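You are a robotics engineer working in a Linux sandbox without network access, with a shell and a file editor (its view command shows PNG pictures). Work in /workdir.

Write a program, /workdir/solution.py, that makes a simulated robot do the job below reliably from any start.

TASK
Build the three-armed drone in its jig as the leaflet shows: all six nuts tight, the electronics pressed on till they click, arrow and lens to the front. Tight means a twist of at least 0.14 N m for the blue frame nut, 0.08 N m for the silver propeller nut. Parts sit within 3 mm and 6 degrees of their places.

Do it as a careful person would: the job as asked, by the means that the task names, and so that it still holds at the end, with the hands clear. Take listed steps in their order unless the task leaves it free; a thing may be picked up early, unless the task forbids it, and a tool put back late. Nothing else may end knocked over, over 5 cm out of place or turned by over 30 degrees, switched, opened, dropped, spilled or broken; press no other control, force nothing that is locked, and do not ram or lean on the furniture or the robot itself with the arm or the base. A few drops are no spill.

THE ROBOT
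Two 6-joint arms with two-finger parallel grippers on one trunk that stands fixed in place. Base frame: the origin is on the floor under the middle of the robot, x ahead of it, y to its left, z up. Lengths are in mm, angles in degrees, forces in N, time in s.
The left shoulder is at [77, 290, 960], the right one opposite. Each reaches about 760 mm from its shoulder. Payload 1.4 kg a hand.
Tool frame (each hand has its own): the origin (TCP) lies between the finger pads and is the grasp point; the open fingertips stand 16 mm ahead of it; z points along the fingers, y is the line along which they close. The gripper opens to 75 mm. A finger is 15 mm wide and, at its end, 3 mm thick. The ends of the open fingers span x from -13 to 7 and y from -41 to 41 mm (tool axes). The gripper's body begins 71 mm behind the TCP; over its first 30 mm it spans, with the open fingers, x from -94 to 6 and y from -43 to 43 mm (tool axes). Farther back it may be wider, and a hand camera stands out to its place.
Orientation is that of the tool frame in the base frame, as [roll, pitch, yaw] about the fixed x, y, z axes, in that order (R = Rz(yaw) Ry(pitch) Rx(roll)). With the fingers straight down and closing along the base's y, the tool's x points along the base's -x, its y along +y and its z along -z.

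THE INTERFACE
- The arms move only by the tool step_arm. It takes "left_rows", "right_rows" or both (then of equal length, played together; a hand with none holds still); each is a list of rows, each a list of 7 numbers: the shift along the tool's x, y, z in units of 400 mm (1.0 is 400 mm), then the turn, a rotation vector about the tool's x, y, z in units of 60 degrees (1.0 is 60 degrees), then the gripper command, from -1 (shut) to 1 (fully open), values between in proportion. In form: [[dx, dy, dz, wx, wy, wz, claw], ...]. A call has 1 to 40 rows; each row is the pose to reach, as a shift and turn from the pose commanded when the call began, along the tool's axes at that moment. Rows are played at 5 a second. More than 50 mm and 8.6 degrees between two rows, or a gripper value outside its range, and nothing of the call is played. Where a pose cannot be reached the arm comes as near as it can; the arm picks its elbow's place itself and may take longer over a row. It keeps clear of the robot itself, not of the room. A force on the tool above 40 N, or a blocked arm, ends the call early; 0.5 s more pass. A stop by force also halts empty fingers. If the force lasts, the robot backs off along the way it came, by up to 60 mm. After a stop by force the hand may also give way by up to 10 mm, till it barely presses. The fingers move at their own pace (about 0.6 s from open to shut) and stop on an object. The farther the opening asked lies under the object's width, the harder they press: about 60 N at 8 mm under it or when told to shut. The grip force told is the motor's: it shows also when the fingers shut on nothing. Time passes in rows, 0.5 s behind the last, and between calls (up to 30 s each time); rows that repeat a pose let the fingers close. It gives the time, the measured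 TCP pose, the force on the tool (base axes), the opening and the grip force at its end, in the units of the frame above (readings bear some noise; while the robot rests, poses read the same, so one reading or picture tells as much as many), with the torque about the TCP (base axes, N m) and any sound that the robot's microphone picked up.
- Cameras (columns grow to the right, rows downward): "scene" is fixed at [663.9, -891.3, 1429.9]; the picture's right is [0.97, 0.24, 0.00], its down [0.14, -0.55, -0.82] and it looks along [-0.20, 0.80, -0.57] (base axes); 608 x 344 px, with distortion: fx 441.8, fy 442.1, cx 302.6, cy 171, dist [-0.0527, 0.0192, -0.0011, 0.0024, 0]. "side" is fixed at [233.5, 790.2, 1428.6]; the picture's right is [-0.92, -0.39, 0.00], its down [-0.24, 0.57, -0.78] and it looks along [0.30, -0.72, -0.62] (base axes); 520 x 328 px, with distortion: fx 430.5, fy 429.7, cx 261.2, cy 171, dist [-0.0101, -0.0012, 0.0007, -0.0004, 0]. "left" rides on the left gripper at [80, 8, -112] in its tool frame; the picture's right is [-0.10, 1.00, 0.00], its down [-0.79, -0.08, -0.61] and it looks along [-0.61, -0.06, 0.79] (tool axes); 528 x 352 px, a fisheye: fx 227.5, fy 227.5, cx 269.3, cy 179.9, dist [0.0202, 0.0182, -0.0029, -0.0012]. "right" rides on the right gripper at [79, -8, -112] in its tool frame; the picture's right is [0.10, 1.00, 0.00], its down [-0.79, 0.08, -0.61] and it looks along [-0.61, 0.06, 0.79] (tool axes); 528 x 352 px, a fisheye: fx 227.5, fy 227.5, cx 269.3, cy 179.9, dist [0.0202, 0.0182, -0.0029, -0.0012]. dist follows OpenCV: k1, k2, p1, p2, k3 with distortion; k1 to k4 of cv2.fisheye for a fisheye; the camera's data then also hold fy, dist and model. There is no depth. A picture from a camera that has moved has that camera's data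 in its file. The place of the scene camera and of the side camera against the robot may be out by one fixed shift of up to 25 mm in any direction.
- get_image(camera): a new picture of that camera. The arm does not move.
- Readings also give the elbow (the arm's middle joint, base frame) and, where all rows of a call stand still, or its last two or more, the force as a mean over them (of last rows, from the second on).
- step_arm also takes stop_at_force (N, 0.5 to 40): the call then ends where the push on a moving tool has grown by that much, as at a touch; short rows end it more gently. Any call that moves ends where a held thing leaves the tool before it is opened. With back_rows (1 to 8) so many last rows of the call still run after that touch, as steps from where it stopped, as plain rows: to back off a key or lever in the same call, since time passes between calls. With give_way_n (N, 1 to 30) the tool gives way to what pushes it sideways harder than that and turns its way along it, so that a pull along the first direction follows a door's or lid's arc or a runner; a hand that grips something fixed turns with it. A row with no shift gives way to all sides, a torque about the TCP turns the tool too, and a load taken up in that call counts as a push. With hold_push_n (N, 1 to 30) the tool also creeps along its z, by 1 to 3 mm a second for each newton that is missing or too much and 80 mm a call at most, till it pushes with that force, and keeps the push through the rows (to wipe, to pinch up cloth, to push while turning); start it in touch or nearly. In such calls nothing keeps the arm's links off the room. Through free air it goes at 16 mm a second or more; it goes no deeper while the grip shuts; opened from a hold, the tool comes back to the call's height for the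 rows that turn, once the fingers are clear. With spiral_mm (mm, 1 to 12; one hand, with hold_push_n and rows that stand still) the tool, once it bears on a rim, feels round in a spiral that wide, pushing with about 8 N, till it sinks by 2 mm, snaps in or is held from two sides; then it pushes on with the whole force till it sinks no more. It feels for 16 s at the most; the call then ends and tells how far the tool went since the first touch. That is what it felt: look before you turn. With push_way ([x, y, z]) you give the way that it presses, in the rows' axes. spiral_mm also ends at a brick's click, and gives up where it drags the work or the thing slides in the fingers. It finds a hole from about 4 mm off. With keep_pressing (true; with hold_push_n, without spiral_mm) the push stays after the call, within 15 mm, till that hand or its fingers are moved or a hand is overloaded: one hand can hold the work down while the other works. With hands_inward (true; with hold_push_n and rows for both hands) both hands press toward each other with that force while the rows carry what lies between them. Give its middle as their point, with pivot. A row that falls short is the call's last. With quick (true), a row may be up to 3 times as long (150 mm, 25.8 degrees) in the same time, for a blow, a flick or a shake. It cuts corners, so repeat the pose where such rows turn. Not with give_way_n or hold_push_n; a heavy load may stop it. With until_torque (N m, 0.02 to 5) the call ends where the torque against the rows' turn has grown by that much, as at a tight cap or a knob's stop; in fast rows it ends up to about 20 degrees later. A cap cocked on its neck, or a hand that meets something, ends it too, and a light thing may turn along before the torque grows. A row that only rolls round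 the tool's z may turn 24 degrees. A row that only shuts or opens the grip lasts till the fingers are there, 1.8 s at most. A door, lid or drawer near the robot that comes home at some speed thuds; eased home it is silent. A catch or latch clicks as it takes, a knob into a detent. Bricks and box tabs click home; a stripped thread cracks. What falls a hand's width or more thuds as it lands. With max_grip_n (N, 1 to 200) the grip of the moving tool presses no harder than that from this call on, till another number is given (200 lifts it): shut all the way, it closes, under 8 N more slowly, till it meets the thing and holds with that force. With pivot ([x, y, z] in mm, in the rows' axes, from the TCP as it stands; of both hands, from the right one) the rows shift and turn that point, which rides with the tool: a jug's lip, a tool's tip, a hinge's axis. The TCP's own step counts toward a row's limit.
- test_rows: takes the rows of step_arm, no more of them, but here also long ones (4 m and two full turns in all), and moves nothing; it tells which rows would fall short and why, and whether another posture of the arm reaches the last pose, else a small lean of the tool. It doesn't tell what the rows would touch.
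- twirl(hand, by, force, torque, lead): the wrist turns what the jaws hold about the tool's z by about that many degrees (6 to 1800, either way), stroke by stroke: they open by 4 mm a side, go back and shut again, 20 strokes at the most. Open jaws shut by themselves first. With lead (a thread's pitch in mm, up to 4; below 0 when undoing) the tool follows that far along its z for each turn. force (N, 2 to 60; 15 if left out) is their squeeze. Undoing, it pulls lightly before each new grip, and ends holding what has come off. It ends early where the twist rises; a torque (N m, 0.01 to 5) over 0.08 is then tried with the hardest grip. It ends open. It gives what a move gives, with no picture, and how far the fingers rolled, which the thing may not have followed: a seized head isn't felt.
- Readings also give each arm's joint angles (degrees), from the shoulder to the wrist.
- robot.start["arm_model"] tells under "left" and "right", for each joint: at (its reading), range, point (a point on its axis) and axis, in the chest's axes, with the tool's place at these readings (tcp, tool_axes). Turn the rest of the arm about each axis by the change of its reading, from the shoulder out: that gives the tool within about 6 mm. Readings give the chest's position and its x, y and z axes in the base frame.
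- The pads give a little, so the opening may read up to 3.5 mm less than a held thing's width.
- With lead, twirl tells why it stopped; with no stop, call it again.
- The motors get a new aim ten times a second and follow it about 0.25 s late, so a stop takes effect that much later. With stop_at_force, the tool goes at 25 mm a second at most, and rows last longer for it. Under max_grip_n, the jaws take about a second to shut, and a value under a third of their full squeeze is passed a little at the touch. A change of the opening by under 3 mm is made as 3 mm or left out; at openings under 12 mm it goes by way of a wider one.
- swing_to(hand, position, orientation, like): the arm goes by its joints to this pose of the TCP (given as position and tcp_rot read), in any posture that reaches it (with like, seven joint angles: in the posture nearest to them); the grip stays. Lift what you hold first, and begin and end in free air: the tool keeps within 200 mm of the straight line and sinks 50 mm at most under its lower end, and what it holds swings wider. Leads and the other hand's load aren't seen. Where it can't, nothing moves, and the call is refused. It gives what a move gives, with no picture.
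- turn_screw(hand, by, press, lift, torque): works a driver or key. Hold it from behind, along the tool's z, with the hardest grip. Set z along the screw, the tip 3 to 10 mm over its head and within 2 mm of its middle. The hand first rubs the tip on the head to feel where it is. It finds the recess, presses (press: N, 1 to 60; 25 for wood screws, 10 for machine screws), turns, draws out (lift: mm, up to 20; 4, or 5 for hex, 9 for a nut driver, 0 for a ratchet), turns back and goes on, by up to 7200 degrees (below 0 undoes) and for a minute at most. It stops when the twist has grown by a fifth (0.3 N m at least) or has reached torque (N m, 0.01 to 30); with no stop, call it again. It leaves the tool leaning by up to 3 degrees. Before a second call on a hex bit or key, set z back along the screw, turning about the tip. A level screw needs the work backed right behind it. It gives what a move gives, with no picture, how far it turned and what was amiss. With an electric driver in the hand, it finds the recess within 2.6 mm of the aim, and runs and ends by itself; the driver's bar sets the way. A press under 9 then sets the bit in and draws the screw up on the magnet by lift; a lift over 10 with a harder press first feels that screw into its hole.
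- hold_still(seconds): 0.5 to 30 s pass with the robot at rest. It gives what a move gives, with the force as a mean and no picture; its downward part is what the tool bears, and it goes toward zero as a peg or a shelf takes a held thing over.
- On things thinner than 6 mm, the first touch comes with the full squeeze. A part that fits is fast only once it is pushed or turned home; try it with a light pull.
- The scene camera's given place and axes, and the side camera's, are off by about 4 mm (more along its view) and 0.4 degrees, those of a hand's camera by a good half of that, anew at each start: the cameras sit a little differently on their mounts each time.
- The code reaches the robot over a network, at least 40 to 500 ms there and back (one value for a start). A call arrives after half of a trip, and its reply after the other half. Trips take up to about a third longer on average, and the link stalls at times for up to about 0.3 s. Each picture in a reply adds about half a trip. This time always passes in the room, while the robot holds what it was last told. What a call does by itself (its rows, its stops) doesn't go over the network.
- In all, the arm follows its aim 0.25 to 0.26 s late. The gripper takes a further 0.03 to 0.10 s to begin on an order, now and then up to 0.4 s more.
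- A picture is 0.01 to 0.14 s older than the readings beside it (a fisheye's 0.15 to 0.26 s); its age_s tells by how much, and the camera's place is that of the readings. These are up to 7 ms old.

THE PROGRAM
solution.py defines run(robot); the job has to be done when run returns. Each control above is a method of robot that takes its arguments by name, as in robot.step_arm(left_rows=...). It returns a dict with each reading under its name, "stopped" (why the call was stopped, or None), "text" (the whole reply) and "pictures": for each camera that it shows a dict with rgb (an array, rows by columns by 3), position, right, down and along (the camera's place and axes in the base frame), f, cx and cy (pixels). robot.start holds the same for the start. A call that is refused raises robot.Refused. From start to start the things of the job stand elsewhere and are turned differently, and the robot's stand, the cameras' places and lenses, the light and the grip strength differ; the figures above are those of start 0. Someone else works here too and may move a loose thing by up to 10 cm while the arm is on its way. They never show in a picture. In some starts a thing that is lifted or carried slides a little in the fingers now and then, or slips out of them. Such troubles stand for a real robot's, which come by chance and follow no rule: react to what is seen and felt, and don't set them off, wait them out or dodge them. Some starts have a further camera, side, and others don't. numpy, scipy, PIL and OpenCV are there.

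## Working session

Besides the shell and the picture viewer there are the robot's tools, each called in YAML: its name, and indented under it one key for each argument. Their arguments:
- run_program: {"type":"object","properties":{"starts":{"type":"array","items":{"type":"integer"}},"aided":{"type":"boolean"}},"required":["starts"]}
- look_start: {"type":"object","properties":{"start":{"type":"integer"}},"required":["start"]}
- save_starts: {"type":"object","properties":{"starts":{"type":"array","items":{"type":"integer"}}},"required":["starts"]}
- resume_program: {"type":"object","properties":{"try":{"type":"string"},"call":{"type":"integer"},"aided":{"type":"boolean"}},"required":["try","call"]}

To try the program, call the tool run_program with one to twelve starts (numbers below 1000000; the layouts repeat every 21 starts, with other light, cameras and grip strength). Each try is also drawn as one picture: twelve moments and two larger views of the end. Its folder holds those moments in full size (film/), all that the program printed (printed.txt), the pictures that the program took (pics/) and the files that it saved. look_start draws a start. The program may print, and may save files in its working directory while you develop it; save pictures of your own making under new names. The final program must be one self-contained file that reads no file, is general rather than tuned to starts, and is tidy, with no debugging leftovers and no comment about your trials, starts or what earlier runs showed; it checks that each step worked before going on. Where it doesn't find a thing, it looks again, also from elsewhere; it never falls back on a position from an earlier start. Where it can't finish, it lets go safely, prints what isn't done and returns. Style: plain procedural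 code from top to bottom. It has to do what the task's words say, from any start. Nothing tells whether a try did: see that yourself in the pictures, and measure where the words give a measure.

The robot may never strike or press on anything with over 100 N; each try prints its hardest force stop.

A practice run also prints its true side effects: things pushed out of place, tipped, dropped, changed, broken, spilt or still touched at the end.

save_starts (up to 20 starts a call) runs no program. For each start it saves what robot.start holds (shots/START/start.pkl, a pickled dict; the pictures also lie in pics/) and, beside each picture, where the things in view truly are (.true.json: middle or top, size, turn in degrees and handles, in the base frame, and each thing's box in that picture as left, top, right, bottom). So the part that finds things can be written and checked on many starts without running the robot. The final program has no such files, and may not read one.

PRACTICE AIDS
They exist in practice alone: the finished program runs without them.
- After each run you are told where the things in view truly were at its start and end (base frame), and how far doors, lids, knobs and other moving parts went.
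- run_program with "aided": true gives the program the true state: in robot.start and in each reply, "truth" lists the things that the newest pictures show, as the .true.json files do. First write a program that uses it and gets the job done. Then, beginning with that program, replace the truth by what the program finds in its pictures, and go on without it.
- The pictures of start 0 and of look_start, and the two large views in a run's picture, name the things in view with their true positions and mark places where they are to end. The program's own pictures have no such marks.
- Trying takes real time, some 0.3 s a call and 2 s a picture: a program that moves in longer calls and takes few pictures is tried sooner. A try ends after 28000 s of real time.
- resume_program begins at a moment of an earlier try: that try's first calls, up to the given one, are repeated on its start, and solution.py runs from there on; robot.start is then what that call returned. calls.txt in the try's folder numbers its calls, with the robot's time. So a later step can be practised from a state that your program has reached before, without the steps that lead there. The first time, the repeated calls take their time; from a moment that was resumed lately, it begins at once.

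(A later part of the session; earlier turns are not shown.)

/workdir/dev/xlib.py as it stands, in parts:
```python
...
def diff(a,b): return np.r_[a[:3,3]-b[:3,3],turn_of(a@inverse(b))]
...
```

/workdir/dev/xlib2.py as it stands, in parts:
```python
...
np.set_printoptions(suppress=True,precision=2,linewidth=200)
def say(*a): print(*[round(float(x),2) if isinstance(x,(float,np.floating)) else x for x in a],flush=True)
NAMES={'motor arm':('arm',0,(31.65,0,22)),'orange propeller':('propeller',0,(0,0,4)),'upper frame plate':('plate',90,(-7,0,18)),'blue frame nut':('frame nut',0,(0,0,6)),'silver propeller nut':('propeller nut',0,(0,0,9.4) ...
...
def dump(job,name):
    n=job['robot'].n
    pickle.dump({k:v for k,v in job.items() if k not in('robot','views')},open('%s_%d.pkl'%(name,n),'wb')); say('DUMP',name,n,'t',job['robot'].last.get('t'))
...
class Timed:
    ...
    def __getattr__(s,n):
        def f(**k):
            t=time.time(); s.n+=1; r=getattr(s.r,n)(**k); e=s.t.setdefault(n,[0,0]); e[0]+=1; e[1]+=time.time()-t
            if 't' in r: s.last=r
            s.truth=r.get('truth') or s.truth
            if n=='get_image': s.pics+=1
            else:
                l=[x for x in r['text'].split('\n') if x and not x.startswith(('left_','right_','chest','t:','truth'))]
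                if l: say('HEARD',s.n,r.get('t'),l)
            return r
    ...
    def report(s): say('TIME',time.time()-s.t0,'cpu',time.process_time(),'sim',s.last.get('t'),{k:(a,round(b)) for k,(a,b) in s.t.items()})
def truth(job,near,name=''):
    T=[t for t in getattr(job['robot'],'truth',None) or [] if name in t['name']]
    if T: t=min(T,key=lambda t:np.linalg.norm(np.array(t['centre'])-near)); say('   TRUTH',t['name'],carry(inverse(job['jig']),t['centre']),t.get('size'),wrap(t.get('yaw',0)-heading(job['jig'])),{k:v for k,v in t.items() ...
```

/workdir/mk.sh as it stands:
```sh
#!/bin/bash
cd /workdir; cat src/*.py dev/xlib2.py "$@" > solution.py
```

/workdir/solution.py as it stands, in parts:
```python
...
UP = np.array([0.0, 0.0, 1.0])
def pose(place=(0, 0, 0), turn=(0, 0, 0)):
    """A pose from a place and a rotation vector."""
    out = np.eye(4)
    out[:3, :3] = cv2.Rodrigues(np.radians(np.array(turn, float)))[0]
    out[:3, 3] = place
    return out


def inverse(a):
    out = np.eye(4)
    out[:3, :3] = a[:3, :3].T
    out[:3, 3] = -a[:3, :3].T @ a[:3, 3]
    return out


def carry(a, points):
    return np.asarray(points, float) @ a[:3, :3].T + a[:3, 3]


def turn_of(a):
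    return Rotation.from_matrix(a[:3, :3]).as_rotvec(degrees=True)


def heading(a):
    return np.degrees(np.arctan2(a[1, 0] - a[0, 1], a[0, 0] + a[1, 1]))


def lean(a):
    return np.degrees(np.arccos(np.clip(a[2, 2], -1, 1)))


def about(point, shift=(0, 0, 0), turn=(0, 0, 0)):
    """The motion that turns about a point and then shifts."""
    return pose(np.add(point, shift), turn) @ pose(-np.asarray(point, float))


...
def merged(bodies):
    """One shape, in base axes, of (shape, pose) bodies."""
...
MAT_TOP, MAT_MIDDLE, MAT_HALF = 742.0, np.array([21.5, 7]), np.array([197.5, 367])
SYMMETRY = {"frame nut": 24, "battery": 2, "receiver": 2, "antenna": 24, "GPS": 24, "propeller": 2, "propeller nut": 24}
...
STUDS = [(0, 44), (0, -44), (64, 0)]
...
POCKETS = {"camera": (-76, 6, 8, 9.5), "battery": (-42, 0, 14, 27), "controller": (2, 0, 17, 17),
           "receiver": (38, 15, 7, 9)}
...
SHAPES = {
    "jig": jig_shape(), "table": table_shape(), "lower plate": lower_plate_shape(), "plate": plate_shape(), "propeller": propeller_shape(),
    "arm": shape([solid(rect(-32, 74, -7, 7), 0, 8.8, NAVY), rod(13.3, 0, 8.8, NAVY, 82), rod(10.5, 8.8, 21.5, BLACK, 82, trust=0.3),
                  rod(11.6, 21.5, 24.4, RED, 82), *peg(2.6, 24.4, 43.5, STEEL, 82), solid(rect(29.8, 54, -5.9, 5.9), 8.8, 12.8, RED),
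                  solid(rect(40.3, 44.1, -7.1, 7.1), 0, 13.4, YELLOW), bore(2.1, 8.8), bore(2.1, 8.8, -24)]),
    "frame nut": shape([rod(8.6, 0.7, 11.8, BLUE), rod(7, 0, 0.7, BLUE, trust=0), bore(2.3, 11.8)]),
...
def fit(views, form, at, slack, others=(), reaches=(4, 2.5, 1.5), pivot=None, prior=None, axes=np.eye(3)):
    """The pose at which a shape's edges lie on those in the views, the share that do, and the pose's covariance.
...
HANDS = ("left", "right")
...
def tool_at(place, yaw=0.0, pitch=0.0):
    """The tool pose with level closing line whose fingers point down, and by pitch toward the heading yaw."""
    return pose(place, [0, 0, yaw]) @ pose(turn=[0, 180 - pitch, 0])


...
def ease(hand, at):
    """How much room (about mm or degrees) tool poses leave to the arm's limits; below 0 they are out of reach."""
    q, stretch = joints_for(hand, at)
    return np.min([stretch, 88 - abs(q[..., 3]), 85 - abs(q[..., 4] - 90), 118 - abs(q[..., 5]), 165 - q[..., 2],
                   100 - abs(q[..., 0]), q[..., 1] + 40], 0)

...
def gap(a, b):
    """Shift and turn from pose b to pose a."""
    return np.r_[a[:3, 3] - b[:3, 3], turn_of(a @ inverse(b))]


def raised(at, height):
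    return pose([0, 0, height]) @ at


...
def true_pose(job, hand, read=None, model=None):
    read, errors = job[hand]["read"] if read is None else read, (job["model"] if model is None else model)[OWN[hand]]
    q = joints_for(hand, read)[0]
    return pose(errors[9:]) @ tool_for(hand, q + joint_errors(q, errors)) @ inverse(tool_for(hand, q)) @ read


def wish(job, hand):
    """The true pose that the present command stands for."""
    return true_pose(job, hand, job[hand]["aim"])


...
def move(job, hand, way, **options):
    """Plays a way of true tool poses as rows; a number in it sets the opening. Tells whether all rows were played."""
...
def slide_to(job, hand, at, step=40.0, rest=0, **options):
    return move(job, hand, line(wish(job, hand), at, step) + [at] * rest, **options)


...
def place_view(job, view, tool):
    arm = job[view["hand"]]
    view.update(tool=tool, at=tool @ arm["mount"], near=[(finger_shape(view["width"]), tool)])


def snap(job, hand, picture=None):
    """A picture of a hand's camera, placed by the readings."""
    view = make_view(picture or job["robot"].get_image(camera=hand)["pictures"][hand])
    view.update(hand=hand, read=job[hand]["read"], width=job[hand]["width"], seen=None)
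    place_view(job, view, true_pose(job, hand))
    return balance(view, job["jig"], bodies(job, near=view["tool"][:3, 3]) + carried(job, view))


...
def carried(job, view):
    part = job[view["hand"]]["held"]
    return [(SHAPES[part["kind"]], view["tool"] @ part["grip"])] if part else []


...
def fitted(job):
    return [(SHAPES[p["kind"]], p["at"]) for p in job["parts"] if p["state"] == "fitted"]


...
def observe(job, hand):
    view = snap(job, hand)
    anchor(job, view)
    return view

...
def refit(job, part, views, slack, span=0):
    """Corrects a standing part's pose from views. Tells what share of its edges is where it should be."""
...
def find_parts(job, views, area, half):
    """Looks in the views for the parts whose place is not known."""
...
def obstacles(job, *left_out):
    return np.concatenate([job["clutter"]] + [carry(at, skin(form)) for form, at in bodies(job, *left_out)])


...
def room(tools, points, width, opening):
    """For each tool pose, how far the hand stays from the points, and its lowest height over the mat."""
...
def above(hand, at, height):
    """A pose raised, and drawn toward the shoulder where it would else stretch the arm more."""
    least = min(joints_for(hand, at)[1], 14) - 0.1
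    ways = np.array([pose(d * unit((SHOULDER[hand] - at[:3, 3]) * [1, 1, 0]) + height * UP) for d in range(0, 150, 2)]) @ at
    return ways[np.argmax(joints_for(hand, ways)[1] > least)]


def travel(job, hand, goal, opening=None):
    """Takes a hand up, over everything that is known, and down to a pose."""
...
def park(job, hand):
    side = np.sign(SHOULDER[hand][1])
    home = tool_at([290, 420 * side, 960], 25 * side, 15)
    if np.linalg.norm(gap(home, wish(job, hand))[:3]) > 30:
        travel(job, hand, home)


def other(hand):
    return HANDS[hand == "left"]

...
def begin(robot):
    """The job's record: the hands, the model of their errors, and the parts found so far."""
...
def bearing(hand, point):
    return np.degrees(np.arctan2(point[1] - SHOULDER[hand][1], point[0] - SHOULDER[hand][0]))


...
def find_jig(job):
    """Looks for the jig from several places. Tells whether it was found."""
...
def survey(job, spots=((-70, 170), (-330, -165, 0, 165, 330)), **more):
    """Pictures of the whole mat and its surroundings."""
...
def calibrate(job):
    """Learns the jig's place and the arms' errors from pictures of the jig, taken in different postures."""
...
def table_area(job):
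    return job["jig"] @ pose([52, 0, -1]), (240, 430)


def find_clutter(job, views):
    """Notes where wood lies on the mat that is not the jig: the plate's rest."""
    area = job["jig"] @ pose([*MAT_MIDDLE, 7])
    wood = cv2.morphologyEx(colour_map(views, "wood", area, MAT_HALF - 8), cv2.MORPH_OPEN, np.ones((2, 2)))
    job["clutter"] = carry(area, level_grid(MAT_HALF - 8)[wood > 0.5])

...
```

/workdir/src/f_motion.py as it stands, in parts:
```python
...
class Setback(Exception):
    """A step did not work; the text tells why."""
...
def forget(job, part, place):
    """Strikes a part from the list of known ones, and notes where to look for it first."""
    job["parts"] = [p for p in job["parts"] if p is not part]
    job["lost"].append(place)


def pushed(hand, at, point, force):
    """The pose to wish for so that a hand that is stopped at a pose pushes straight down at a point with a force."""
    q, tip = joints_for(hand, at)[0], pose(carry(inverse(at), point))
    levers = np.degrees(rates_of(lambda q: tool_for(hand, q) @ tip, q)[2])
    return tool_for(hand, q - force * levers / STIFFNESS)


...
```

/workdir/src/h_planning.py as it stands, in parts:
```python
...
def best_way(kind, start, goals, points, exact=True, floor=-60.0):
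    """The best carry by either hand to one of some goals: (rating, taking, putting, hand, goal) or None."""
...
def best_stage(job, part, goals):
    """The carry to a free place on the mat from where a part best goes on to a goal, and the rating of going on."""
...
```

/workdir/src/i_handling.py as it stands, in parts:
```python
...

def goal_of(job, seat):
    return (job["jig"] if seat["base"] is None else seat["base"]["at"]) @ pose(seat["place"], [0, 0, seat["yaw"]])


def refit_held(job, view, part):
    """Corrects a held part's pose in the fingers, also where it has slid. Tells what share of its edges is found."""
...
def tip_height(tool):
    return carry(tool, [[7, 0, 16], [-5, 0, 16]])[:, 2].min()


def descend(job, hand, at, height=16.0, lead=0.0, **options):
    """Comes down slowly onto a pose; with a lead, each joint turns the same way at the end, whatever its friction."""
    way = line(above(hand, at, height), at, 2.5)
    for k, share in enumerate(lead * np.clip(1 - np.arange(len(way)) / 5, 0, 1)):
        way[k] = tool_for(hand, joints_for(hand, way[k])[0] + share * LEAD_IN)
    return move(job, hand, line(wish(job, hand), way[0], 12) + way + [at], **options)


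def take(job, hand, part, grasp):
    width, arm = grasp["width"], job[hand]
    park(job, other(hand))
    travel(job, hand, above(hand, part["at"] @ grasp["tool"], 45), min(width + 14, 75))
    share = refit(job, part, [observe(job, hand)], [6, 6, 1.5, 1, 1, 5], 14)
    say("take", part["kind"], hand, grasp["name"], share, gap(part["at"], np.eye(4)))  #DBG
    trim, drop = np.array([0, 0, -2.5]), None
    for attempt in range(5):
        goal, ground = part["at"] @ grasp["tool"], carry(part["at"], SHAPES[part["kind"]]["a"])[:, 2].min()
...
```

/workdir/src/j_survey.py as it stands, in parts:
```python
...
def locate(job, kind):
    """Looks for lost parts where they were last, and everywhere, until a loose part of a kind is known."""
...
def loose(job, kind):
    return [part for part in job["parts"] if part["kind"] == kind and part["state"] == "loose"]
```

```bash
cd /workdir; python3 - <<'E'
p='src/i_handling.py'; s=open(p).read()
a=s.index('def take(');
s=s[:a]+'''def ground_under(job, at):
    on_mat = (np.abs(carry(inverse(job["jig"]), at[:3, 3])[:2] - MAT_MIDDLE) < MAT_HALF).all()
    return MAT_TOP if on_mat else MAT_TOP - 2


def reach_round(job, hand, part, grasp):
    """Brings the open fingers round a part, touching the mat once for its height. Gives the last view."""
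    trim, drop, ground = np.array([0, 0, -2.5]), None, ground_under(job, part["at"])
    flat = carry(part["at"], SHAPES[part["kind"]]["a"])[:, 2].min() < MAT_TOP + 2.5 and lean(part["at"]) < 2.5
    if flat:
        ground = carry(part["at"], SHAPES[part["kind"]]["a"])[:, 2].min()
    for attempt in range(5):
        goal = part["at"] @ grasp["tool"]
        clear = tip_height(goal) - ground
        touch = attempt > 0 and flat and clear < (12 if drop is None else 2)
        goal = above(hand, goal, 14) if attempt == 0 else goal
        descend(job, hand, pose(np.r_[trim[:2], -clear - 10] if touch else trim) @ goal, 26 if touch else 16)
        view = snap(job, hand)
        drop = ground - tip_height(view["tool"]) if touch else drop
        if abs(drop or 0) > 7:
            raise Setback(f"the fingers stop on something beside the {part['kind']}")
        place_view(job, view, raised(view["tool"], drop or 0))
        part["share"] = refit(job, part, [view], [3, 3, 0.1, 0.5, 0.5, 2] if flat else [3, 3, 2, 1, 1, 2], 6)
        miss = gap(above(hand, part["at"] @ grasp["tool"], 14 * (attempt == 0)), view["tool"])[:3]
        say("  miss", miss, part["share"], drop, clear)  #DBG
        if part["share"] < 0.3:
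            raise Setback(f"the {part['kind']} is not where it was")
        off = np.abs([miss @ np.cross(view["tool"][:3, 1], UP), miss @ view["tool"][:3, 1], miss[2] * (clear >= 2)])
        if attempt > 0 and (off < np.array([1.5, 1.8, 1.0]) + 0.25 * attempt).all():
            break
        trim = trim + (np.r_[0.6 * miss[:2], -drop] if touch else 0.6 * miss)
    return view


def take(job, hand, part, grasp, alike):
    """Picks a part up with a grasp, and from then on counts it as held with an alike one."""
    arm, before = job[hand], part["at"]
    park(job, other(hand))
    travel(job, hand, above(hand, part["at"] @ grasp["tool"], 45), min(grasp["width"] + 14, 75))
    share = refit(job, part, [observe(job, hand)], [6, 6, 1.5, 1, 1, 5], 14)
    say("take", part["kind"], hand, grasp["name"], share, gap(part["at"], before), part["at"][:3, 3])  #DBG
    truth(job, part["at"][:3, 3])  #DBG
    if share < 0.45 or np.linalg.norm(gap(part["at"], before)[:2]) > 12:
        raise Setback(f"the {part['kind']} is not where it was")
    seen = inverse(reach_round(job, hand, part, grasp)["tool"]) @ part["at"] @ grasp["tool"]
    move(job, hand, [0, 0], max_grip_n=200)
    say("  width", arm["width"], gap(seen, np.eye(4)))  #DBG
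    if not (0.3 if grasp["rough"] else 0.9) * grasp["width"] - 3 < arm["width"] < grasp["width"] + 3:
        raise Setback(f"the fingers did not close on the {part['kind']}")
    grip = pose(seen[:3, 3] * [1, 0, 1], turn_of(seen) * [0, 1, 0]) @ inverse(alike["tool"])
    part.update(state="held", grip=grip, taken=grip, width=arm["width"])
    arm["held"] = part
    slide_to(job, hand, above(hand, true_pose(job, hand), 20), 5)
    if not grasp["rough"]:
        refit_held(job, snap(job, hand), part)


def let_go(job, hand, state):
    arm, part = job[hand], job[hand]["held"]
    part.update(state=state, at=true_pose(job, hand) @ part["grip"])
    arm["held"] = None
    back_off(job, hand)


def back_off(job, hand):
    """Opens the fingers a little and raises them."""
    move(job, hand, [min(job[hand]["width"] + 8 * (job[hand]["opening"] == 0), 75)] * 2, max_grip_n=200)
    slide_to(job, hand, above(hand, true_pose(job, hand), 35), 5)


def put_down(job, hand, stage):
    """Sets the held part down on the mat, and notes that it has to be found anew."""
    part = job[hand]["held"]
    at = stage @ inverse(part["grip"])
    travel(job, hand, above(hand, at, 16))
    descend(job, hand, raised(at, -9), 20)
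    say("  put down", gap(true_pose(job, hand), at), job[hand]["force"])  #DBG
    slide_to(job, hand, raised(true_pose(job, hand), -3))
    let_go(job, hand, "loose")
    forget(job, part, stage[:3, 3])


def refit_drone(job, view):
    """Follows the play that the drone has in its jig."""
    others = [(SHAPES["jig"], job["jig"])] + carried(job, view)
    moved, share, _ = fit([view], merged(fitted(job)), np.eye(4), [0.8, 0.8, 0, 0, 0, 0.6], others, (3, 2, 1.5), job["jig"][:3, 3])
    for part in job["parts"]:
        if part["state"] == "fitted" and share > 0.4:
            part["at"] = moved @ part["at"]
    say("    drone", share, gap(inverse(job["jig"]) @ job["parts"][0]["at"], np.eye(4))[[0, 1, 5]], view["seen"] is not None)  #DBG


def sight_seat(job, hand, seat):
    """A picture, with the drone and the part that bears a seat fitted to it."""
    view = observe(job, hand)
    refit_drone(job, view)
    share = refit(job, seat["base"], [view], [0.3, 0.3, 0, 0, 0, 0.5])
    say("    base", share, gap(inverse(job["jig"]) @ seat["base"]["at"], np.eye(4)))  #DBG
    return view


def offset(kind, at, goal):
    """Shift and turn from a part's pose to a goal; round parts may have any heading."""
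    miss = gap(goal, at)
    if SYMMETRY.get(kind, 1) > 2:
        miss[3:] = np.degrees(np.cross(at[:3, 2], goal[:3, 2]))
    return miss


def misfit(job, hand, seat):
    """Shift and turn that would bring the held part onto its seat, as the hand's camera shows both, and its place."""
    view, part = sight_seat(job, hand, seat), job[hand]["held"]
    refit_held(job, view, part)
    at = view["tool"] @ part["grip"]
    miss = offset(part["kind"], at, raised(goal_of(seat), seat["rest"]))
    say("  misfit", miss, "F", job[hand]["force"])  #DBG
    return miss, at[:3, 3]


def line_up(job, hand, seat):
    """Holds the part right over its seat, a little higher than where it can touch. Gives the wish that would seat it."""
    height = seat["entry"] + 5
    at = raised(goal_of(seat) @ inverse(job[hand]["held"]["grip"]), seat["rest"] + height - 2.5)
    travel(job, hand, above(hand, at, 22))
    for gain in (1.0, 0.7, 0.5):
        descend(job, hand, at, 20, 1)
        miss, place = misfit(job, hand, seat)
        miss[2] += height
        at = about(place, gain * miss[:3], gain * miss[3:]) @ wish(job, hand)
        if np.linalg.norm(miss[:2]) < 1.5 and np.abs(miss[2:]).max() < 1.5:
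            break
    return raised(at, -height)


def feel_in(job, hand, level, radii):
    """Circles, bearing down lightly, until the hand sinks under a level. Tells whether it did."""
    for radius in radii:
        if true_pose(job, hand)[2, 3] > level:
            at, spiral = wish(job, hand), radius * np.r_[0.5, np.ones(7), 0.5, 0, 0]
            move(job, hand, [pose([r * np.cos(0.9 * k), r * np.sin(0.9 * k), 0]) @ at for k, r in enumerate(spiral)])
            say("  circled", radius, true_pose(job, hand)[2, 3] - level)  #DBG
    return true_pose(job, hand)[2, 3] <= level


def insert(job, hand, seat):
    """Lowers the held part onto its seat, as far as it goes without force."""
    home, entry = line_up(job, hand, seat), seat["entry"]
    for attempt in range(5):
        descend(job, hand, raised(home, entry - 7), 28, 1)
        miss, place = misfit(job, hand, seat)
        seated = true_pose(job, hand)[2, 3] + miss[2]
        if feel_in(job, hand, seated + entry - min(3, entry / 2), (2.5, 4)):
            slide_to(job, hand, raised(home, -4), 2.5, 1)
            say("  down", true_pose(job, hand)[2, 3] - seated)  #DBG
            feel_in(job, hand, seated + 1.5, (2, 3))
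            miss, place = misfit(job, hand, seat)
            if miss[2] > -2.5:
                return
        home = about(place, 0.7 * miss[:3] * [1, 1, 0], 0.7 * miss[3:] * UP) @ home
    raise Setback(f"the {seat['kind']} does not go onto its seat")


def press(job, hand, point):
    """Pushes straight down at a point, harder and harder, until there is a click. Tells whether there was one."""
    at, forces = true_pose(job, hand), [0]
    for most in (10, 15, 20, 25, 30):
        if "click" not in job["heard"]:
            forces += range(forces[-1] + 1, most + 1)
            move(job, hand, [pushed(hand, at, point, force) for force in forces[-10 if most == 10 else -5:] + [most]])
            say("  press", most, gap(true_pose(job, hand), at), job[hand]["force"])  #DBG
    at = true_pose(job, hand)
    move(job, hand, [pushed(hand, at, point, force) for force in np.linspace(forces[-1], 1, 8)])
    return "click" in job["heard"]


# ---------------------------------------------------------------- tightening nuts

def nut_grasp(place, yaw, pitch):
    return tool_at(place + [0, 0, 7.5], yaw, pitch) @ pose([-1.2 - 3 * np.sin(np.radians(pitch)), 0, 4 - 16])


def best_stroke(job, part, place):
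    """The hand and the tool poses, 5 degrees apart, of the longest clockwise stroke round a nut."""
    points, best = obstacles(job, part), (0, None, None)
    points = points[np.linalg.norm(points - place, axis=1) < 220]
    for hand in HANDS:
        for pitch in range(0, 56, 5):
            tools = np.array([nut_grasp(place, bearing(hand, place) + yaw, pitch) for yaw in range(150, -151, -5)])
            usable = np.minimum(ease(hand, tools), ease(hand, raised(tools, 12)) + 4) > 10
            usable[usable] = np.min(room(tools[usable], points, 15, 27), 0) > 1.5
            ends = np.flatnonzero(np.diff(np.r_[0, usable, 0])).reshape(-1, 2)
            for first, last in ends:
                merit = min(last - first, 39) - pitch / 5
                if last - first > 5 and merit > best[0] - 20 * (best[1] is None):
                    middle = np.clip(30, first + 19, last - 20) if last - first > 39 else first
                    best = (merit, hand, tools[max(first, middle - 19):min(last, middle + 20 + 19 * (middle == first))])
    return best[1:]


def tighten(job, seat, part):
    """Runs a nut down stroke by stroke, until it stands against the twist asked for."""
    place = goal_of(seat)[:3, 3]
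    hand, stroke = best_stroke(job, part, place)
    if hand is None:
        raise Setback(f"no room to turn the {part['kind']}")
    say("stroke", hand, len(stroke) * 5, lean(stroke[0] @ pose(turn=[0, 180, 0])))  #DBG
    rows = list(stroke[np.linspace(0, len(stroke) - 1, len(stroke) // 4 + 2).round().astype(int)])
    park(job, other(hand))
    travel(job, hand, above(hand, rows[0], 35), 27)
    sight_seat(job, hand, seat)
    shift = pose(goal_of(seat)[:3, 3] - place - [0, 0, 2])
    rows = [shift @ at for at in rows]
    descend(job, hand, rows[0], 25)
    say("  at nut", gap(true_pose(job, hand), rows[0]))  #DBG
    twists = []
    for count in range(int(12 * 72 / (len(stroke) - 1))):
        move(job, hand, [0] + rows[1:], quick=True, max_grip_n=seat["squeeze"])
        twists.append(job[hand]["torque"][2])
        say("  stroke", count, "w", job[hand]["width"], "T", job[hand]["torque"], "F", job[hand]["force"], gap(true_pose(job, hand), rows[-1]))  #DBG
        if job[hand]["width"] < 10:
            raise Setback(f"the {part['kind']} is not between the fingers")
        if len(twists) > 1 and min(twists[-2:]) > seat["twist"]:
            break
        move(job, hand, [27] + rows[-2::-1], quick=True)
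    back_off(job, hand)
    part["at"] = goal_of(seat)
'''
s=s.replace('''def goal_of(job, seat):
    return (job["jig"] if seat["base"] is None else seat["base"]["at"]) @ pose(seat["place"], [0, 0, seat["yaw"]])''','''def goal_of(seat):
    return seat["base"]["at"] @ pose(seat["place"], [0, 0, seat["yaw"]])''')
open(p,'w').write(s)
open('src/k_build.py','w').write('''

# ---------------------------------------------------------------- the leaflet's steps
# A seat: the kind of part, which earlier part bears it (0 is the lower plate) and its place and heading there,
# how high over that the part rests until it is pressed or turned home, and how much higher it first meets the seat.

def seat_for(kind, on, place, yaw=0, rest=0.0, entry=0.0, **more):
    return dict(kind=kind, on=on, place=place, yaw=yaw, rest=rest, entry=entry, **more)


SEATS = [
    *[seat_for("arm", 0, (*stud, 30), yaw, entry=23.5) for stud, yaw in zip(STUDS, (90, -90, 0))],
    seat_for("plate", 0, (0, 0, 39.5), entry=14.5),
    *[seat_for("frame nut", 0, (*stud, 42.3), rest=6, entry=6, squeeze=30, twist=0.2) for stud in STUDS],
    *[seat_for(kind, 4, (*POCKETS[kind][:2], 2.5), entry=3.5, clicks=True) for kind in ("battery", "controller", "camera", "receiver")],
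    seat_for("antenna", 4, (-78, -21, 6), entry=8.5, clicks=True),
    seat_for("GPS", 4, (38, -19, 27), entry=9, clicks=True),
    *[seat_for("propeller", on, (82, 0, 24.4), 90, entry=18.5) for on in (1, 2, 3)],
    *[seat_for("propeller nut", on, (82, 0, 32.4), rest=5, entry=6, squeeze=20, twist=0.12) for on in (1, 2, 3)],
]


def fetch(job, seat):
    """Picks up a part for a seat, by way of a handier place if need be. Gives the hand that holds it."""
    kind, yaws = seat["kind"], range(0, 180, 15) if seat["kind"] == "propeller" else [seat["yaw"]]
    for staged in range(4):
        locate(job, kind)
        goals = [raised(goal_of(dict(seat, yaw=yaw)), seat["rest"]) for yaw in yaws]
        ways = [(best_way(kind, part["at"], goals, obstacles(job, part)), part) for part in loose(job, kind)]
        way, part = max(ways, key=lambda entry: entry[0][0] if entry[0] else -np.inf)
        rating, exact = way[0] if way else -np.inf, True
        for _, candidate in ways if rating < -7 and (staged == 0 or not way) else ():
            first, onward = best_stage(job, candidate, goals)
            if first and min(onward, first[0] + 8) - 4 > rating:
                way, part, rating, exact = first, candidate, min(onward, first[0] + 8) - 4, False
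        if not way:
            raise Setback(f"no way to pick up the {kind}")
        _, taking, putting, hand, goal = way
        say("PLAN", kind, hand, rating, exact, taking["name"])  #DBG
        job["target"] = part
        take(job, hand, part, taking, putting)
        if exact:
            seat["yaw"] = heading(inverse(seat["base"]["at"]) @ goal)
            return hand
        put_down(job, hand, goal)
    raise Setback(f"the {kind} cannot be brought within easy reach")


def check_seated(job, hand, seat, part, rest=0.0):
    """Looks whether a part that was let go sits on its seat."""
    part["state"] = "loose"
    view = sight_seat(job, hand, seat)
    goal = part["at"] = raised(goal_of(seat), rest)
    share = refit(job, part, [view], [1.5, 1.5, 2, 1.5, 1.5, 2])
    miss = offset(part["kind"], part["at"], goal)
    say("CHECK", part["kind"], share, miss)  #DBG
    truth(job, part["at"][:3, 3])  #DBG
    if share < 0.35 or np.linalg.norm(miss[:3]) > 4 or np.linalg.norm(miss[3:]) > 5:
        raise Setback(f"the {part['kind']} is not on its seat")
    part.update(state="fitted", at=goal)


def fill(job, seat):
    """Puts a part on a seat and makes it fast. Gives the part."""
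    hand = fetch(job, seat)
    part, job["heard"] = job[hand]["held"], ""
    dump(job, "held%d" % [s is seat for s in SEATS].index(True))  #DBG
    insert(job, hand, seat)
    if "clicks" in seat and not press(job, hand, goal_of(seat)[:3, 3]):
        raise Setback(f"the {part['kind']} does not click")
    let_go(job, hand, "loose")
    check_seated(job, hand, seat, part, seat["rest"] * ("twist" in seat))
    if "twist" in seat:
        tighten(job, seat, part)
        check_seated(job, hand, seat, part)
    return part


def recover(job):
    """After a setback: sets down what is held, clears the hands, and has the part in question looked for anew."""
    for hand in HANDS:
        part = job[hand]["held"]
        if part:
            slide_to(job, hand, above(hand, true_pose(job, hand), 35), 5)
            put_down(job, hand, part["at"])
        elif true_pose(job, hand)[2, 3] < MAT_TOP + 130:
            back_off(job, hand)
    if job.get("target") is not None and any(p is job["target"] for p in job["parts"]):
        forget(job, job["target"], job["target"]["at"][:3, 3])
    job["target"] = None


def assemble(job):
    """Goes through the leaflet's steps, trying each several times, as far as it gets."""
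    for seat in SEATS[len(job["built"]) - 1:]:
        seat["base"] = job["built"][seat["on"]]
        dump(job, "seat%d" % (len(job["built"]) - 1))  #DBG
        for attempt in range(5):
            try:
                if attempt:
                    recover(job)
                job["built"].append(fill(job, seat))
                break
            except Setback as reason:
                print(f"Setback: {reason}.")
                say("SETBACK", reason, job["robot"].n)  #DBG
        else:
            return


def run(robot):
    robot = Timed(robot)  #DBG
    job = begin(robot)
    if not find_jig(job):
        print("Not done: the jig was not found.")
        return
    views = calibrate(job) + survey(job)
    find_parts(job, views, *table_area(job))
    find_clutter(job, views)
    job["built"] = job["parts"][:1]
    assemble(job)
    left = [seat["kind"] for seat in SEATS[len(job["built"]) - 1:]]
    for hand in HANDS:
        park(job, hand)
    print("Not fitted: " + ", ".join(left) + "." if left else "The drone is built.")
    robot.report()  #DBG
''')
p='dev/xlib2.py'; s=open(p).read()
s=s.replace("def say(*a): print(*[round(float(x),2) if isinstance(x,(float,np.floating)) else x for x in a],flush=True)","_LOG=open('log.txt','w')\ndef say(*a): print(*[round(float(x),2) if isinstance(x,(float,np.floating)) else x for x in a],flush=True,file=_LOG)")
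s=s.replace("('left_','right_','chest','t:','truth')","('left_','right_','left joints allow','right joints allow','chest','t:','truth')")
open(p,'w').write(s)
E
./mk.sh; python3 -c "
import os; os.chdir('/tmp'); exec(open('/workdir/solution.py').read()); print(len(SEATS))"
```

```text
19
```

```bash
cd /workdir; python3 - <<'E'
p='src/i_handling.py'; s=open(p).read()
a=s.index('            ends = np.flatnonzero(np.diff'); b=s.index('    return best[1:]\n\n\ndef tighten')
s=s[:a]+'''            for first, last in np.flatnonzero(np.diff(np.r_[0, usable, 0])).reshape(-1, 2):
                count = min(last - first, 39)
                first = np.clip(11, first, last - count)
                if count > 5 and count - pitch / 5 > best[0]:
                    best = (count - pitch / 5, hand, tools[first:first + count])
'''+s[b:]
s=s.replace("points, best = obstacles(job, part), (0, None, None)","points, best = obstacles(job, part), (-np.inf, None, None)")
open(p,'w').write(s)
E
./mk.sh
```

```text
(no output)
```

run_program:
  starts: [0,1,4,9]
  aided: true

```text
start 0: the program ran to its end; ended at 659 s after 386 calls; force stops 0; side effects: none; picture: runs/024_start0/film.png
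truly, at the start (base frame, mm): motor arm middle [349.0, -254.0, 764.0], turned -105.0 degrees; orange propeller middle [556.0, -216.0, 746.0], turned 111.0 degrees; motor arm middle [423.0, -230.0, 764.0], turned -88.0 degrees; orange propeller middle [608.0, -314.0, 746.0], turned -2.0 degrees; motor arm middle [469.0, -222.0, 764.0], turned -90.0 degrees; orange propeller middle [489.0, -362.0, 744.0], turned -12.0 degrees; upper frame plate middle [711.0, 297.0, 760.0], turned -105.0 degrees; blue frame nut middle [425.0, 155.0, 748.0], turned -6.0 degrees; blue frame nut middle [338.0, 118.0, 748.0], turned -95.0 degrees; blue frame nut middle [363.0, 173.0, 748.0], turned -94.0 degrees; silver propeller nut middle [536.0, -98.0, 751.0], turned -99.0 degrees; silver propeller nut middle [568.0, -138.0, 751.0], turned 36.0 degrees; silver propeller nut middle [678.0, 97.0, 751.0], turned 160.0 degrees; flight controller middle [410.0, 349.0, 749.0], turned 18.0 degrees; flight battery middle [443.0, 225.0, 751.0], turned -77.0 degrees; nose camera middle [348.0, -105.0, 752.0], turned 141.0 degrees
truly, at the end (base frame, mm): motor arm middle [475.0, 100.0, 795.0], turned 90.0 degrees; orange propeller middle [556.0, -216.0, 746.0], turned 111.0 degrees; motor arm middle [476.0, -51.0, 795.0], turned -89.0 degrees; orange propeller middle [608.0, -314.0, 746.0], turned -2.0 degrees; motor arm middle [571.0, 25.0, 795.0], turned 1.0 degrees; orange propeller middle [489.0, -362.0, 744.0], turned -12.0 degrees; upper frame plate middle [466.0, 24.0, 801.0], turned -89.0 degrees; blue frame nut middle [425.0, 155.0, 748.0], turned -6.0 degrees; blue frame nut middle [338.0, 118.0, 748.0], turned -95.0 degrees; blue frame nut middle [363.0, 173.0, 748.0], turned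 -94.0 degrees; silver propeller nut middle [536.0, -98.0, 751.0], turned -99.0 degrees; silver propeller nut middle [568.0, -138.0, 751.0], turned 36.0 degrees; silver propeller nut middle [678.0, 97.0, 751.0], turned 160.0 degrees; flight controller middle [410.0, 349.0, 749.0], turned 18.0 degrees; flight battery middle [443.0, 225.0, 751.0], turned -77.0 degrees; nose camera middle [348.0, -105.0, 752.0], turned 141.0 degrees
Setback: the fingers stop on something beside the plate.
Setback: the plate is not on its seat.
Setback: no loose plate is to be seen.
Setback: no loose plate is to be seen.
Setback: no loose plate is to be seen.
Not fitted: plate, frame nut, frame nut, frame nut, battery, controller, camera, receiver, antenna, GPS, propeller, propeller, propeller, propeller nut, propeller nut, propeller nut.

start 1: the program ran to its end; ended at 748 s after 346 calls; force stops 0; side effects: tc nut2 is still touched; picture: runs/024_start1/film.png
truly, at the start (base frame, mm): motor arm middle [329.0, -199.0, 764.0], turned -82.0 degrees; orange propeller middle [506.0, -125.0, 746.0], turned -166.0 degrees; motor arm middle [395.0, -236.0, 764.0], turned -101.0 degrees; orange propeller middle [575.0, -191.0, 746.0], turned -20.0 degrees; motor arm middle [479.0, -223.0, 764.0], turned -83.0 degrees; orange propeller middle [513.0, -356.0, 745.0], turned 150.0 degrees; upper frame plate middle [428.0, 351.0, 764.0], turned 23.0 degrees; blue frame nut middle [327.0, 198.0, 748.0], turned -113.0 degrees; blue frame nut middle [329.0, 30.0, 748.0], turned -68.0 degrees; blue frame nut middle [388.0, 122.0, 748.0], turned -108.0 degrees; silver propeller nut middle [580.0, -58.0, 751.0], turned -80.0 degrees; silver propeller nut middle [608.0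, -101.0, 751.0], turned -21.0 degrees; silver propeller nut middle [668.0, 4.0, 751.0], turned -54.0 degrees; flight controller middle [554.0, 268.0, 749.0], turned -74.0 degrees; flight battery middle [572.0, 165.0, 751.0], turned -56.0 degrees; nose camera middle [355.0, -49.0, 752.0], turned 174.0 degrees
truly, at the end (base frame, mm): motor arm middle [571.0, 23.0, 795.0], turned -2.0 degrees; orange propeller middle [506.0, -125.0, 746.0], turned -166.0 degrees; motor arm middle [477.0, -51.0, 795.0], turned -88.0 degrees; orange propeller middle [575.0, -191.0, 746.0], turned -20.0 degrees; motor arm middle [476.0, 100.0, 795.0], turned 89.0 degrees; orange propeller middle [513.0, -356.0, 745.0], turned 150.0 degrees; upper frame plate middle [468.0, 25.0, 801.0], turned -90.0 degrees; blue frame nut middle [557.0, 75.0, 748.0], turned -45.0 degrees; blue frame nut middle [475.0, 69.0, 792.0], turned 123.0 degrees; blue frame nut middle [294.0, 423.0, 947.0], turned 77.0 degrees; silver propeller nut middle [580.0, -58.0, 751.0], turned -80.0 degrees; silver propeller nut middle [608.0, -101.0, 751.0], turned -21.0 degrees; silver propeller nut middle [668.0, 4.0, 751.0], turned -54.0 degrees; flight controller middle [554.0, 268.0, 749.0], turned -74.0 degrees; flight battery middle [572.0, 165.0, 751.0], turned -56.0 degrees; nose camera middle [355.0, -49.0, 752.0], turned 174.0 degrees
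Setback: the frame nut is not on its seat.
Setback: the frame nut is not on its seat.
Setback: the frame nut is not between the fingers.
Setback: the frame nut does not go onto its seat.
Setback: the frame nut does not go onto its seat.
Not fitted: frame nut, frame nut, frame nut, battery, controller, camera, receiver, antenna, GPS, propeller, propeller, propeller, propeller nut, propeller nut, propeller nut.

start 4: the program ran to its end; ended at 773 s after 371 calls; force stops 0; side effects: tc nut0 is still touched; picture: runs/024_start4/film.png
truly, at the start (base frame, mm): motor arm middle [337.0, -318.0, 764.0], turned -106.0 degrees; orange propeller middle [671.0, -255.0, 746.0], turned -139.0 degrees; motor arm middle [406.0, -285.0, 764.0], turned -91.0 degrees; orange propeller middle [742.0, -330.0, 744.0], turned 12.0 degrees; motor arm middle [463.0, -323.0, 764.0], turned -84.0 degrees; orange propeller middle [520.0, -276.0, 746.0], turned 104.0 degrees; upper frame plate middle [407.0, 200.0, 766.0], turned -46.0 degrees; blue frame nut middle [387.0, 74.0, 748.0], turned 141.0 degrees; blue frame nut middle [325.0, 38.0, 748.0], turned -83.0 degrees; blue frame nut middle [373.0, -82.0, 748.0], turned -26.0 degrees; silver propeller nut middle [599.0, -130.0, 751.0], turned -105.0 degrees; silver propeller nut middle [575.0, -212.0, 751.0], turned -91.0 degrees; silver propeller nut middle [542.0, -165.0, 751.0], turned 99.0 degrees; flight controller middle [618.0, 36.0, 749.0], turned -86.0 degrees; flight battery middle [590.0, 168.0, 751.0], turned 148.0 degrees; nose camera middle [469.0, -423.0, 752.0], turned 71.0 degrees
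truly, at the end (base frame, mm): motor arm middle [571.0, -76.0, 795.0], turned 0.0 degrees; orange propeller middle [671.0, -255.0, 746.0], turned -139.0 degrees; motor arm middle [475.0, -151.0, 795.0], turned -91.0 degrees; orange propeller middle [742.0, -330.0, 744.0], turned 12.0 degrees; motor arm middle [475.0, 0.0, 795.0], turned 91.0 degrees; orange propeller middle [520.0, -276.0, 746.0], turned 104.0 degrees; upper frame plate middle [465.0, -76.0, 801.0], turned -90.0 degrees; blue frame nut middle [295.0, -422.0, 949.0], turned 44.0 degrees; blue frame nut middle [476.0, -31.0, 796.0], turned 175.0 degrees; blue frame nut middle [373.0, -82.0, 748.0], turned -26.0 degrees; silver propeller nut middle [599.0, -130.0, 751.0], turned -105.0 degrees; silver propeller nut middle [575.0, -212.0, 751.0], turned -91.0 degrees; silver propeller nut middle [542.0, -165.0, 751.0], turned 99.0 degrees; flight controller middle [618.0, 36.0, 749.0], turned -86.0 degrees; flight battery middle [590.0, 168.0, 751.0], turned 148.0 degrees; nose camera middle [469.0, -423.0, 752.0], turned 71.0 degrees
Setback: the arm is not where it was.
Setback: the frame nut is not between the fingers.
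Setback: the frame nut does not go onto its seat.
Setback: the frame nut does not go onto its seat.
Setback: the frame nut does not go onto its seat.
Setback: the frame nut does not go onto its seat.
Not fitted: frame nut, frame nut, frame nut, battery, controller, camera, receiver, antenna, GPS, propeller, propeller, propeller, propeller nut, propeller nut, propeller nut.

start 9: the program ran to its end; ended at 431 s after 191 calls; force stops 0; side effects: tc arm2 is still touched; picture: runs/024_start9/film.png
truly, at the start (base frame, mm): motor arm middle [330.0, -243.0, 764.0], turned -98.0 degrees; orange propeller middle [690.0, 20.0, 746.0], turned 77.0 degrees; motor arm middle [404.0, -283.0, 764.0], turned -97.0 degrees; orange propeller middle [422.0, -424.0, 746.0], turned -3.0 degrees; motor arm middle [475.0, -274.0, 764.0], turned -76.0 degrees; orange propeller middle [609.0, -264.0, 746.0], turned 44.0 degrees; upper frame plate middle [433.0, 240.0, 768.0], turned -90.0 degrees; blue frame nut middle [380.0, 116.0, 748.0], turned 117.0 degrees; blue frame nut middle [350.0, -22.0, 748.0], turned -71.0 degrees; blue frame nut middle [392.0, 57.0, 748.0], turned -102.0 degrees; silver propeller nut middle [552.0, -141.0, 751.0], turned 19.0 degrees; silver propeller nut middle [588.0, -169.0, 751.0], turned -75.0 degrees; silver propeller nut middle [620.0, -131.0, 751.0], turned -56.0 degrees; flight controller middle [602.0, 51.0, 749.0], turned -86.0 degrees; flight battery middle [717.0, 289.0, 750.0], turned 58.0 degrees; nose camera middle [532.0, 82.0, 752.0], turned -114.0 degrees
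truly, at the end (base frame, mm): motor arm middle [330.0, -243.0, 764.0], turned -98.0 degrees; orange propeller middle [690.0, 20.0, 746.0], turned 77.0 degrees; motor arm middle [404.0, -283.0, 764.0], turned -97.0 degrees; orange propeller middle [422.0, -424.0, 746.0], turned -3.0 degrees; motor arm middle [287.0, -415.0, 964.0], turned -25.0 degrees; orange propeller middle [609.0, -264.0, 746.0], turned 44.0 degrees; upper frame plate middle [433.0, 240.0, 768.0], turned -90.0 degrees; blue frame nut middle [380.0, 116.0, 748.0], turned 117.0 degrees; blue frame nut middle [350.0, -22.0, 748.0], turned -71.0 degrees; blue frame nut middle [392.0, 57.0, 748.0], turned -102.0 degrees; silver propeller nut middle [552.0, -141.0, 751.0], turned 19.0 degrees; silver propeller nut middle [588.0, -169.0, 751.0], turned -75.0 degrees; silver propeller nut middle [620.0, -131.0, 751.0], turned -56.0 degrees; flight controller middle [602.0, 51.0, 749.0], turned -86.0 degrees; flight battery middle [717.0, 289.0, 750.0], turned 58.0 degrees; nose camera middle [532.0, 82.0, 752.0], turned -114.0 degrees
Setback: the arm does not go onto its seat.
Setback: the arm is not where it was.
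Setback: the arm does not go onto its seat.
Setback: the arm is not where it was.
Setback: the arm does not go onto its seat.
Not fitted: arm, arm, arm, plate, frame nut, frame nut, frame nut, battery, controller, camera, receiver, antenna, GPS, propeller, propeller, propeller, propeller nut, propeller nut, propeller nut.
```

```bash
cd /workdir; ls runs/024_start1 | head -30; grep -n "DUMP seat4" runs/024_start1/log.txt; awk '/DUMP seat4/{f=1} f' runs/024_start1/log.txt | grep -v "    drone\|    base\|    held\|     no " | cut -c1-190 | head -90
```

```text
calls.txt
film
film.png
held0_51.pkl
held1_84.pkl
held2_110.pkl
held3_132.pkl
held4_155.pkl
held4_192.pkl
held4_219.pkl
held4_276.pkl
held4_322.pkl
log.txt
pics
printed.txt
seat0_42.pkl
seat1_75.pkl
seat2_98.pkl
seat3_123.pkl
seat4_144.pkl
solution.py
178:DUMP seat4 144 t 294.2
DUMP seat4 144 t 294.2
PLAN frame nut left 4.08 True (0, 0, 0, 7.5)
take frame nut left (0, 0, 0, 7.5) 0.82 [-0.61 -2.44 -0.81 -0.07  0.07  0.57] [388.47 119.63 741.38]
   TRUTH blue frame nut [-87.9   97.87   5.  ] [18.0, 18.0, 12.0] -108.02 {'tilt': 0, 'foot_top_z': [742.0, 754.0]}
  miss [-0.69 -0.96 -0.04] 0.75 None -0.49
  miss [-1.99 -1.1  -0.5 ] 0.65 1.62 -0.49
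  miss [ 0.98  0.62 -0.5 ] 0.61 1.79 -0.48
  width 15.9 [ 1.03  0.52  0.5   0.24 -0.2  -0.09]
DUMP held4 155 t 314.4
  misfit [ -1.33   1.16 -12.45  -0.97  -0.21   0.  ] F [-0.4  0.2 -0.3]
  misfit [  0.49  -1.75 -10.18  -0.13  -0.11   0.  ] F [-0.1 -0.5 -0.1]
  misfit [  0.43   0.59 -10.85  -0.04   0.47  -0.  ] F [ 0.5 -0.6  0.5]
  misfit [ 0.34 -0.75 -2.84 -0.32  0.12  0.  ] F [-0.1  0.6  1.2]
  down 2.63
  circled 2 1.07
  circled 3 1.04
  misfit [-0.66  0.27 -2.82 -0.42  0.91  0.  ] F [-0.1 -0.3  3.3]
  misfit [ 0.33 -0.85 -2.37 -0.05  0.42 -0.  ] F [-0.6  0.2  3.2]
  down 2.17
  circled 2 0.55
  circled 3 0.65
  misfit [-0.05 -0.35 -1.75  0.04  0.9  -0.  ] F [ 0.5 -0.1  3.6]
CHECK frame nut 0.14 [0. 0. 0. 0. 0. 0.]
   TRUTH motor arm [ 0.09 76.84 52.  ] [128.0, 27.0, 44.0] 89.98 {'tilt': 0, 'foot_top_z': [773.0, 817.0]}
SETBACK the frame nut is not on its seat 177
  found frame nut 0.34 0.58 [579.13  77.57 742.03] -0.25 0.05
PLAN frame nut left 4.08 True (0, 0, 0, 7.5)
take frame nut left (0, 0, 0, 7.5) 0.88 [ 0.04 -0.6   0.69  0.   -0.42  1.4 ] [327.97 197.05 742.79]
   TRUTH blue frame nut [-148.88  173.88    5.  ] [18.0, 18.0, 12.0] -113.02 {'tilt': 0, 'foot_top_z': [742.0, 754.0]}
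  miss [-1.77  0.87  0.33] 0.82 None -0.49
  miss [ 2.44 -0.39 -0.5 ] 0.67 2.52 -0.51
  miss [-1.05 -0.15 -0.55] 0.65 2.65 -0.52
  width 15.5 [ 1.07 -0.11  0.54 -0.24  0.19  0.3 ]
DUMP held4 192 t 382.0
  misfit [ -0.3   -0.35 -11.44  -0.93  -0.51   0.  ] F [-1.6 -0.5 -0.4]
  misfit [-0.65 -0.5  -2.36  0.38  1.   -0.  ] F [-0.6  0.7  3.6]
  down 2.16
  circled 2 0.75
  circled 3 0.75
  misfit [-0.99 -0.06 -2.38  0.26  1.32 -0.  ] F [ 0.6 -0.2  4. ]
CHECK frame nut 0.11 [0. 0. 0. 0. 0. 0.]
   TRUTH motor arm [ 0.09 75.84 52.  ] [128.0, 27.0, 44.0] 89.98 {'tilt': 0, 'foot_top_z': [773.0, 817.0]}
SETBACK the frame nut is not on its seat 204
  found frame nut 0.8 0.81 [557.77  74.18 742.18] 0.8 0.27
PLAN frame nut left 4.07 True (0, 0, 0, 7.5)
take frame nut left (0, 0, 0, 7.5) 0.9 [-2.24 -3.11  0.09  0.05 -0.36 -1.97] [328.66  26.13 742.17]
   TRUTH blue frame nut [-146.93    5.88    5.  ] [18.0, 18.0, 12.0] -68.02 {'tilt': 0, 'foot_top_z': [742.0, 754.0]}
  miss [-0.85  1.   -0.92] 0.81 None -0.49
  miss [ 2.26 -0.12 -0.49] 0.71 1.6 -0.49
  miss [ 0.09  0.78 -0.5 ] 0.68 2.03 -0.5
  width 15.5 [-0.08  0.78  0.5  -0.22 -0.04  0.22]
DUMP held4 219 t 433.1
  misfit [ -0.29  -0.95 -10.46  -0.49  -0.1    0.  ] F [0.4 0.1 0.7]
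  misfit [-0.03  0.95 -2.27  0.06  0.5  -0.  ] F [-0.3 -0.9  0.9]
  down 1.47
  misfit [ 0.14  1.44 -1.83  0.21  0.33 -0.  ] F [-0.1 -0.1  0.6]
CHECK frame nut 0.82 [-0.44  0.36  0.09  0.64 -0.33  0.  ]
   TRUTH blue frame nut [-0.92 44.84 54.  ] [18.0, 18.0, 12.0] 172.98 {'tilt': 0, 'foot_top_z': [791.0, 803.0]}
stroke left 195 5.0
  at nut [-2.04 -1.6   2.64 -0.24  0.1  -0.31]
  stroke 0 w 16.3 T [0.02 0.12 0.02] F [ 2.6 -0.8  2.3] [ 0.8  -0.04  2.62 -0.05 -0.5   0.22]
  stroke 1 w 15.9 T [0.03 0.08 0.02] F [-0.3  0.  -0.1] [ 0.08  0.37 -2.32  0.16 -0.05  0.18]
  stroke 2 w 16.3 T [0.07 0.   0.03] F [ 1.1 -0.8  0. ] [ 2.06  2.24 -2.12  0.47 -0.15  0.76]
  stroke 3 w 15.9 T [ 0.02 -0.01  0.02] F [0.2 0.2 0.5] [ 0.38  0.85 -2.4   0.2   0.17  0.36]
  stroke 4 w 16.3 T [0.07 0.01 0.03] F [ 1.8 -0.2  1.3] [-0.12  0.07 -1.74 -0.04 -0.15  0.2 ]
  stroke 5 w 16.6 T [ 0.1   0.06 -0.01] F [ 0.  -0.4  0.5] [-0.03  1.06 -2.62  0.02 -0.07  0.19]
  stroke 6 w 17.0 T [0.06 0.1  0.06] F [ 2.7 -1.8  0.1] [ 0.49  0.46 -1.52  0.24 -0.11  0.28]
  stroke 7 w 16.3 T [ 0.01 -0.04  0.04] F [-0.3  0.9  1. ] [ 1.17  1.64 -2.3   0.2   0.17  0.46]
  stroke 8 w 15.9 T [0.12 0.07 0.04] F [ 2.1 -2.3  0. ] [ 0.77  0.95 -1.04  0.04 -0.2   0.3 ]
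  stroke 9 w 16.3 T [-0.04  0.13  0.05] F [ 3.1 -2.5  1.6] [ 0.88  0.46 -1.93  0.25 -0.11  0.48]
  stroke 10 w 16.3 T [0.04 0.1  0.02] F [ 1.7 -0.2  1. ] [ 1.37  1.64 -0.43  0.19 -0.19  0.58]
  stroke 11 w 16.3 T [0.14 0.12 0.1 ] F [ 2.1 -2.9  0. ] [ 1.45 -0.05 -1.87 -0.16 -0.18  0.91]
HEARD 257 545.3 ['stopped in row 8 (left hand): the held thing left the tool; the commanded pose is now the measured one']
  stroke 12 w 0.0 T [-0.02 -0.03  0.  ] F [-0.5 -0.3  0.1] [  5.63 -11.53  -0.68  -2.78  -0.14  65.1 ]
SETBACK the frame nut is not between the fingers 257
PLAN frame nut left -0.79 True (0, 0, 31, 5.5)
take frame nut left (0, 0, 31, 5.5) 0.75 [ 1.5  -1.46 -0.95  0.69 -0.22  0.06] [580.64  76.11 741.09]
   TRUTH blue frame nut [107.09  53.81   5.  ] [18.0, 18.0, 12.0] 34.98 {'tilt': 180, 'foot_top_z': [742.0, 754.0]}
  miss [-4.96 -1.9  -1.29] 0.7 None 0.18
  miss [ 3.42 -0.57  0.18] 0.67 1.96 0.17
  miss [0.18 1.75 0.19] 0.71 1.92 0.18
  width 15.5 [-0.62  1.65  0.18 -0.31  0.2   0.14]
    slid [-2.26  0.22 -1.31  0.01  0.69 -0.01] 0.45
DUMP held4 276 t 580.5
    slid [ 0.65  0.6  -0.53 -1.37  9.8   0.7 ] 0.63
  misfit [-0.61 -3.41 -9.95  5.71 -8.04  0.  ] F [-0.4  0.1  0.3]
  misfit [ -0.64   0.14 -10.65   0.19  -0.28  -0.  ] F [-0.2 -0.5  0.5]
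  misfit [-3.27  0.25 -8.1  -0.15  0.79  0.  ] F [ 0.9 -1.6  3.6]
  circled 2.5 4.94
  circled 4 4.82
```

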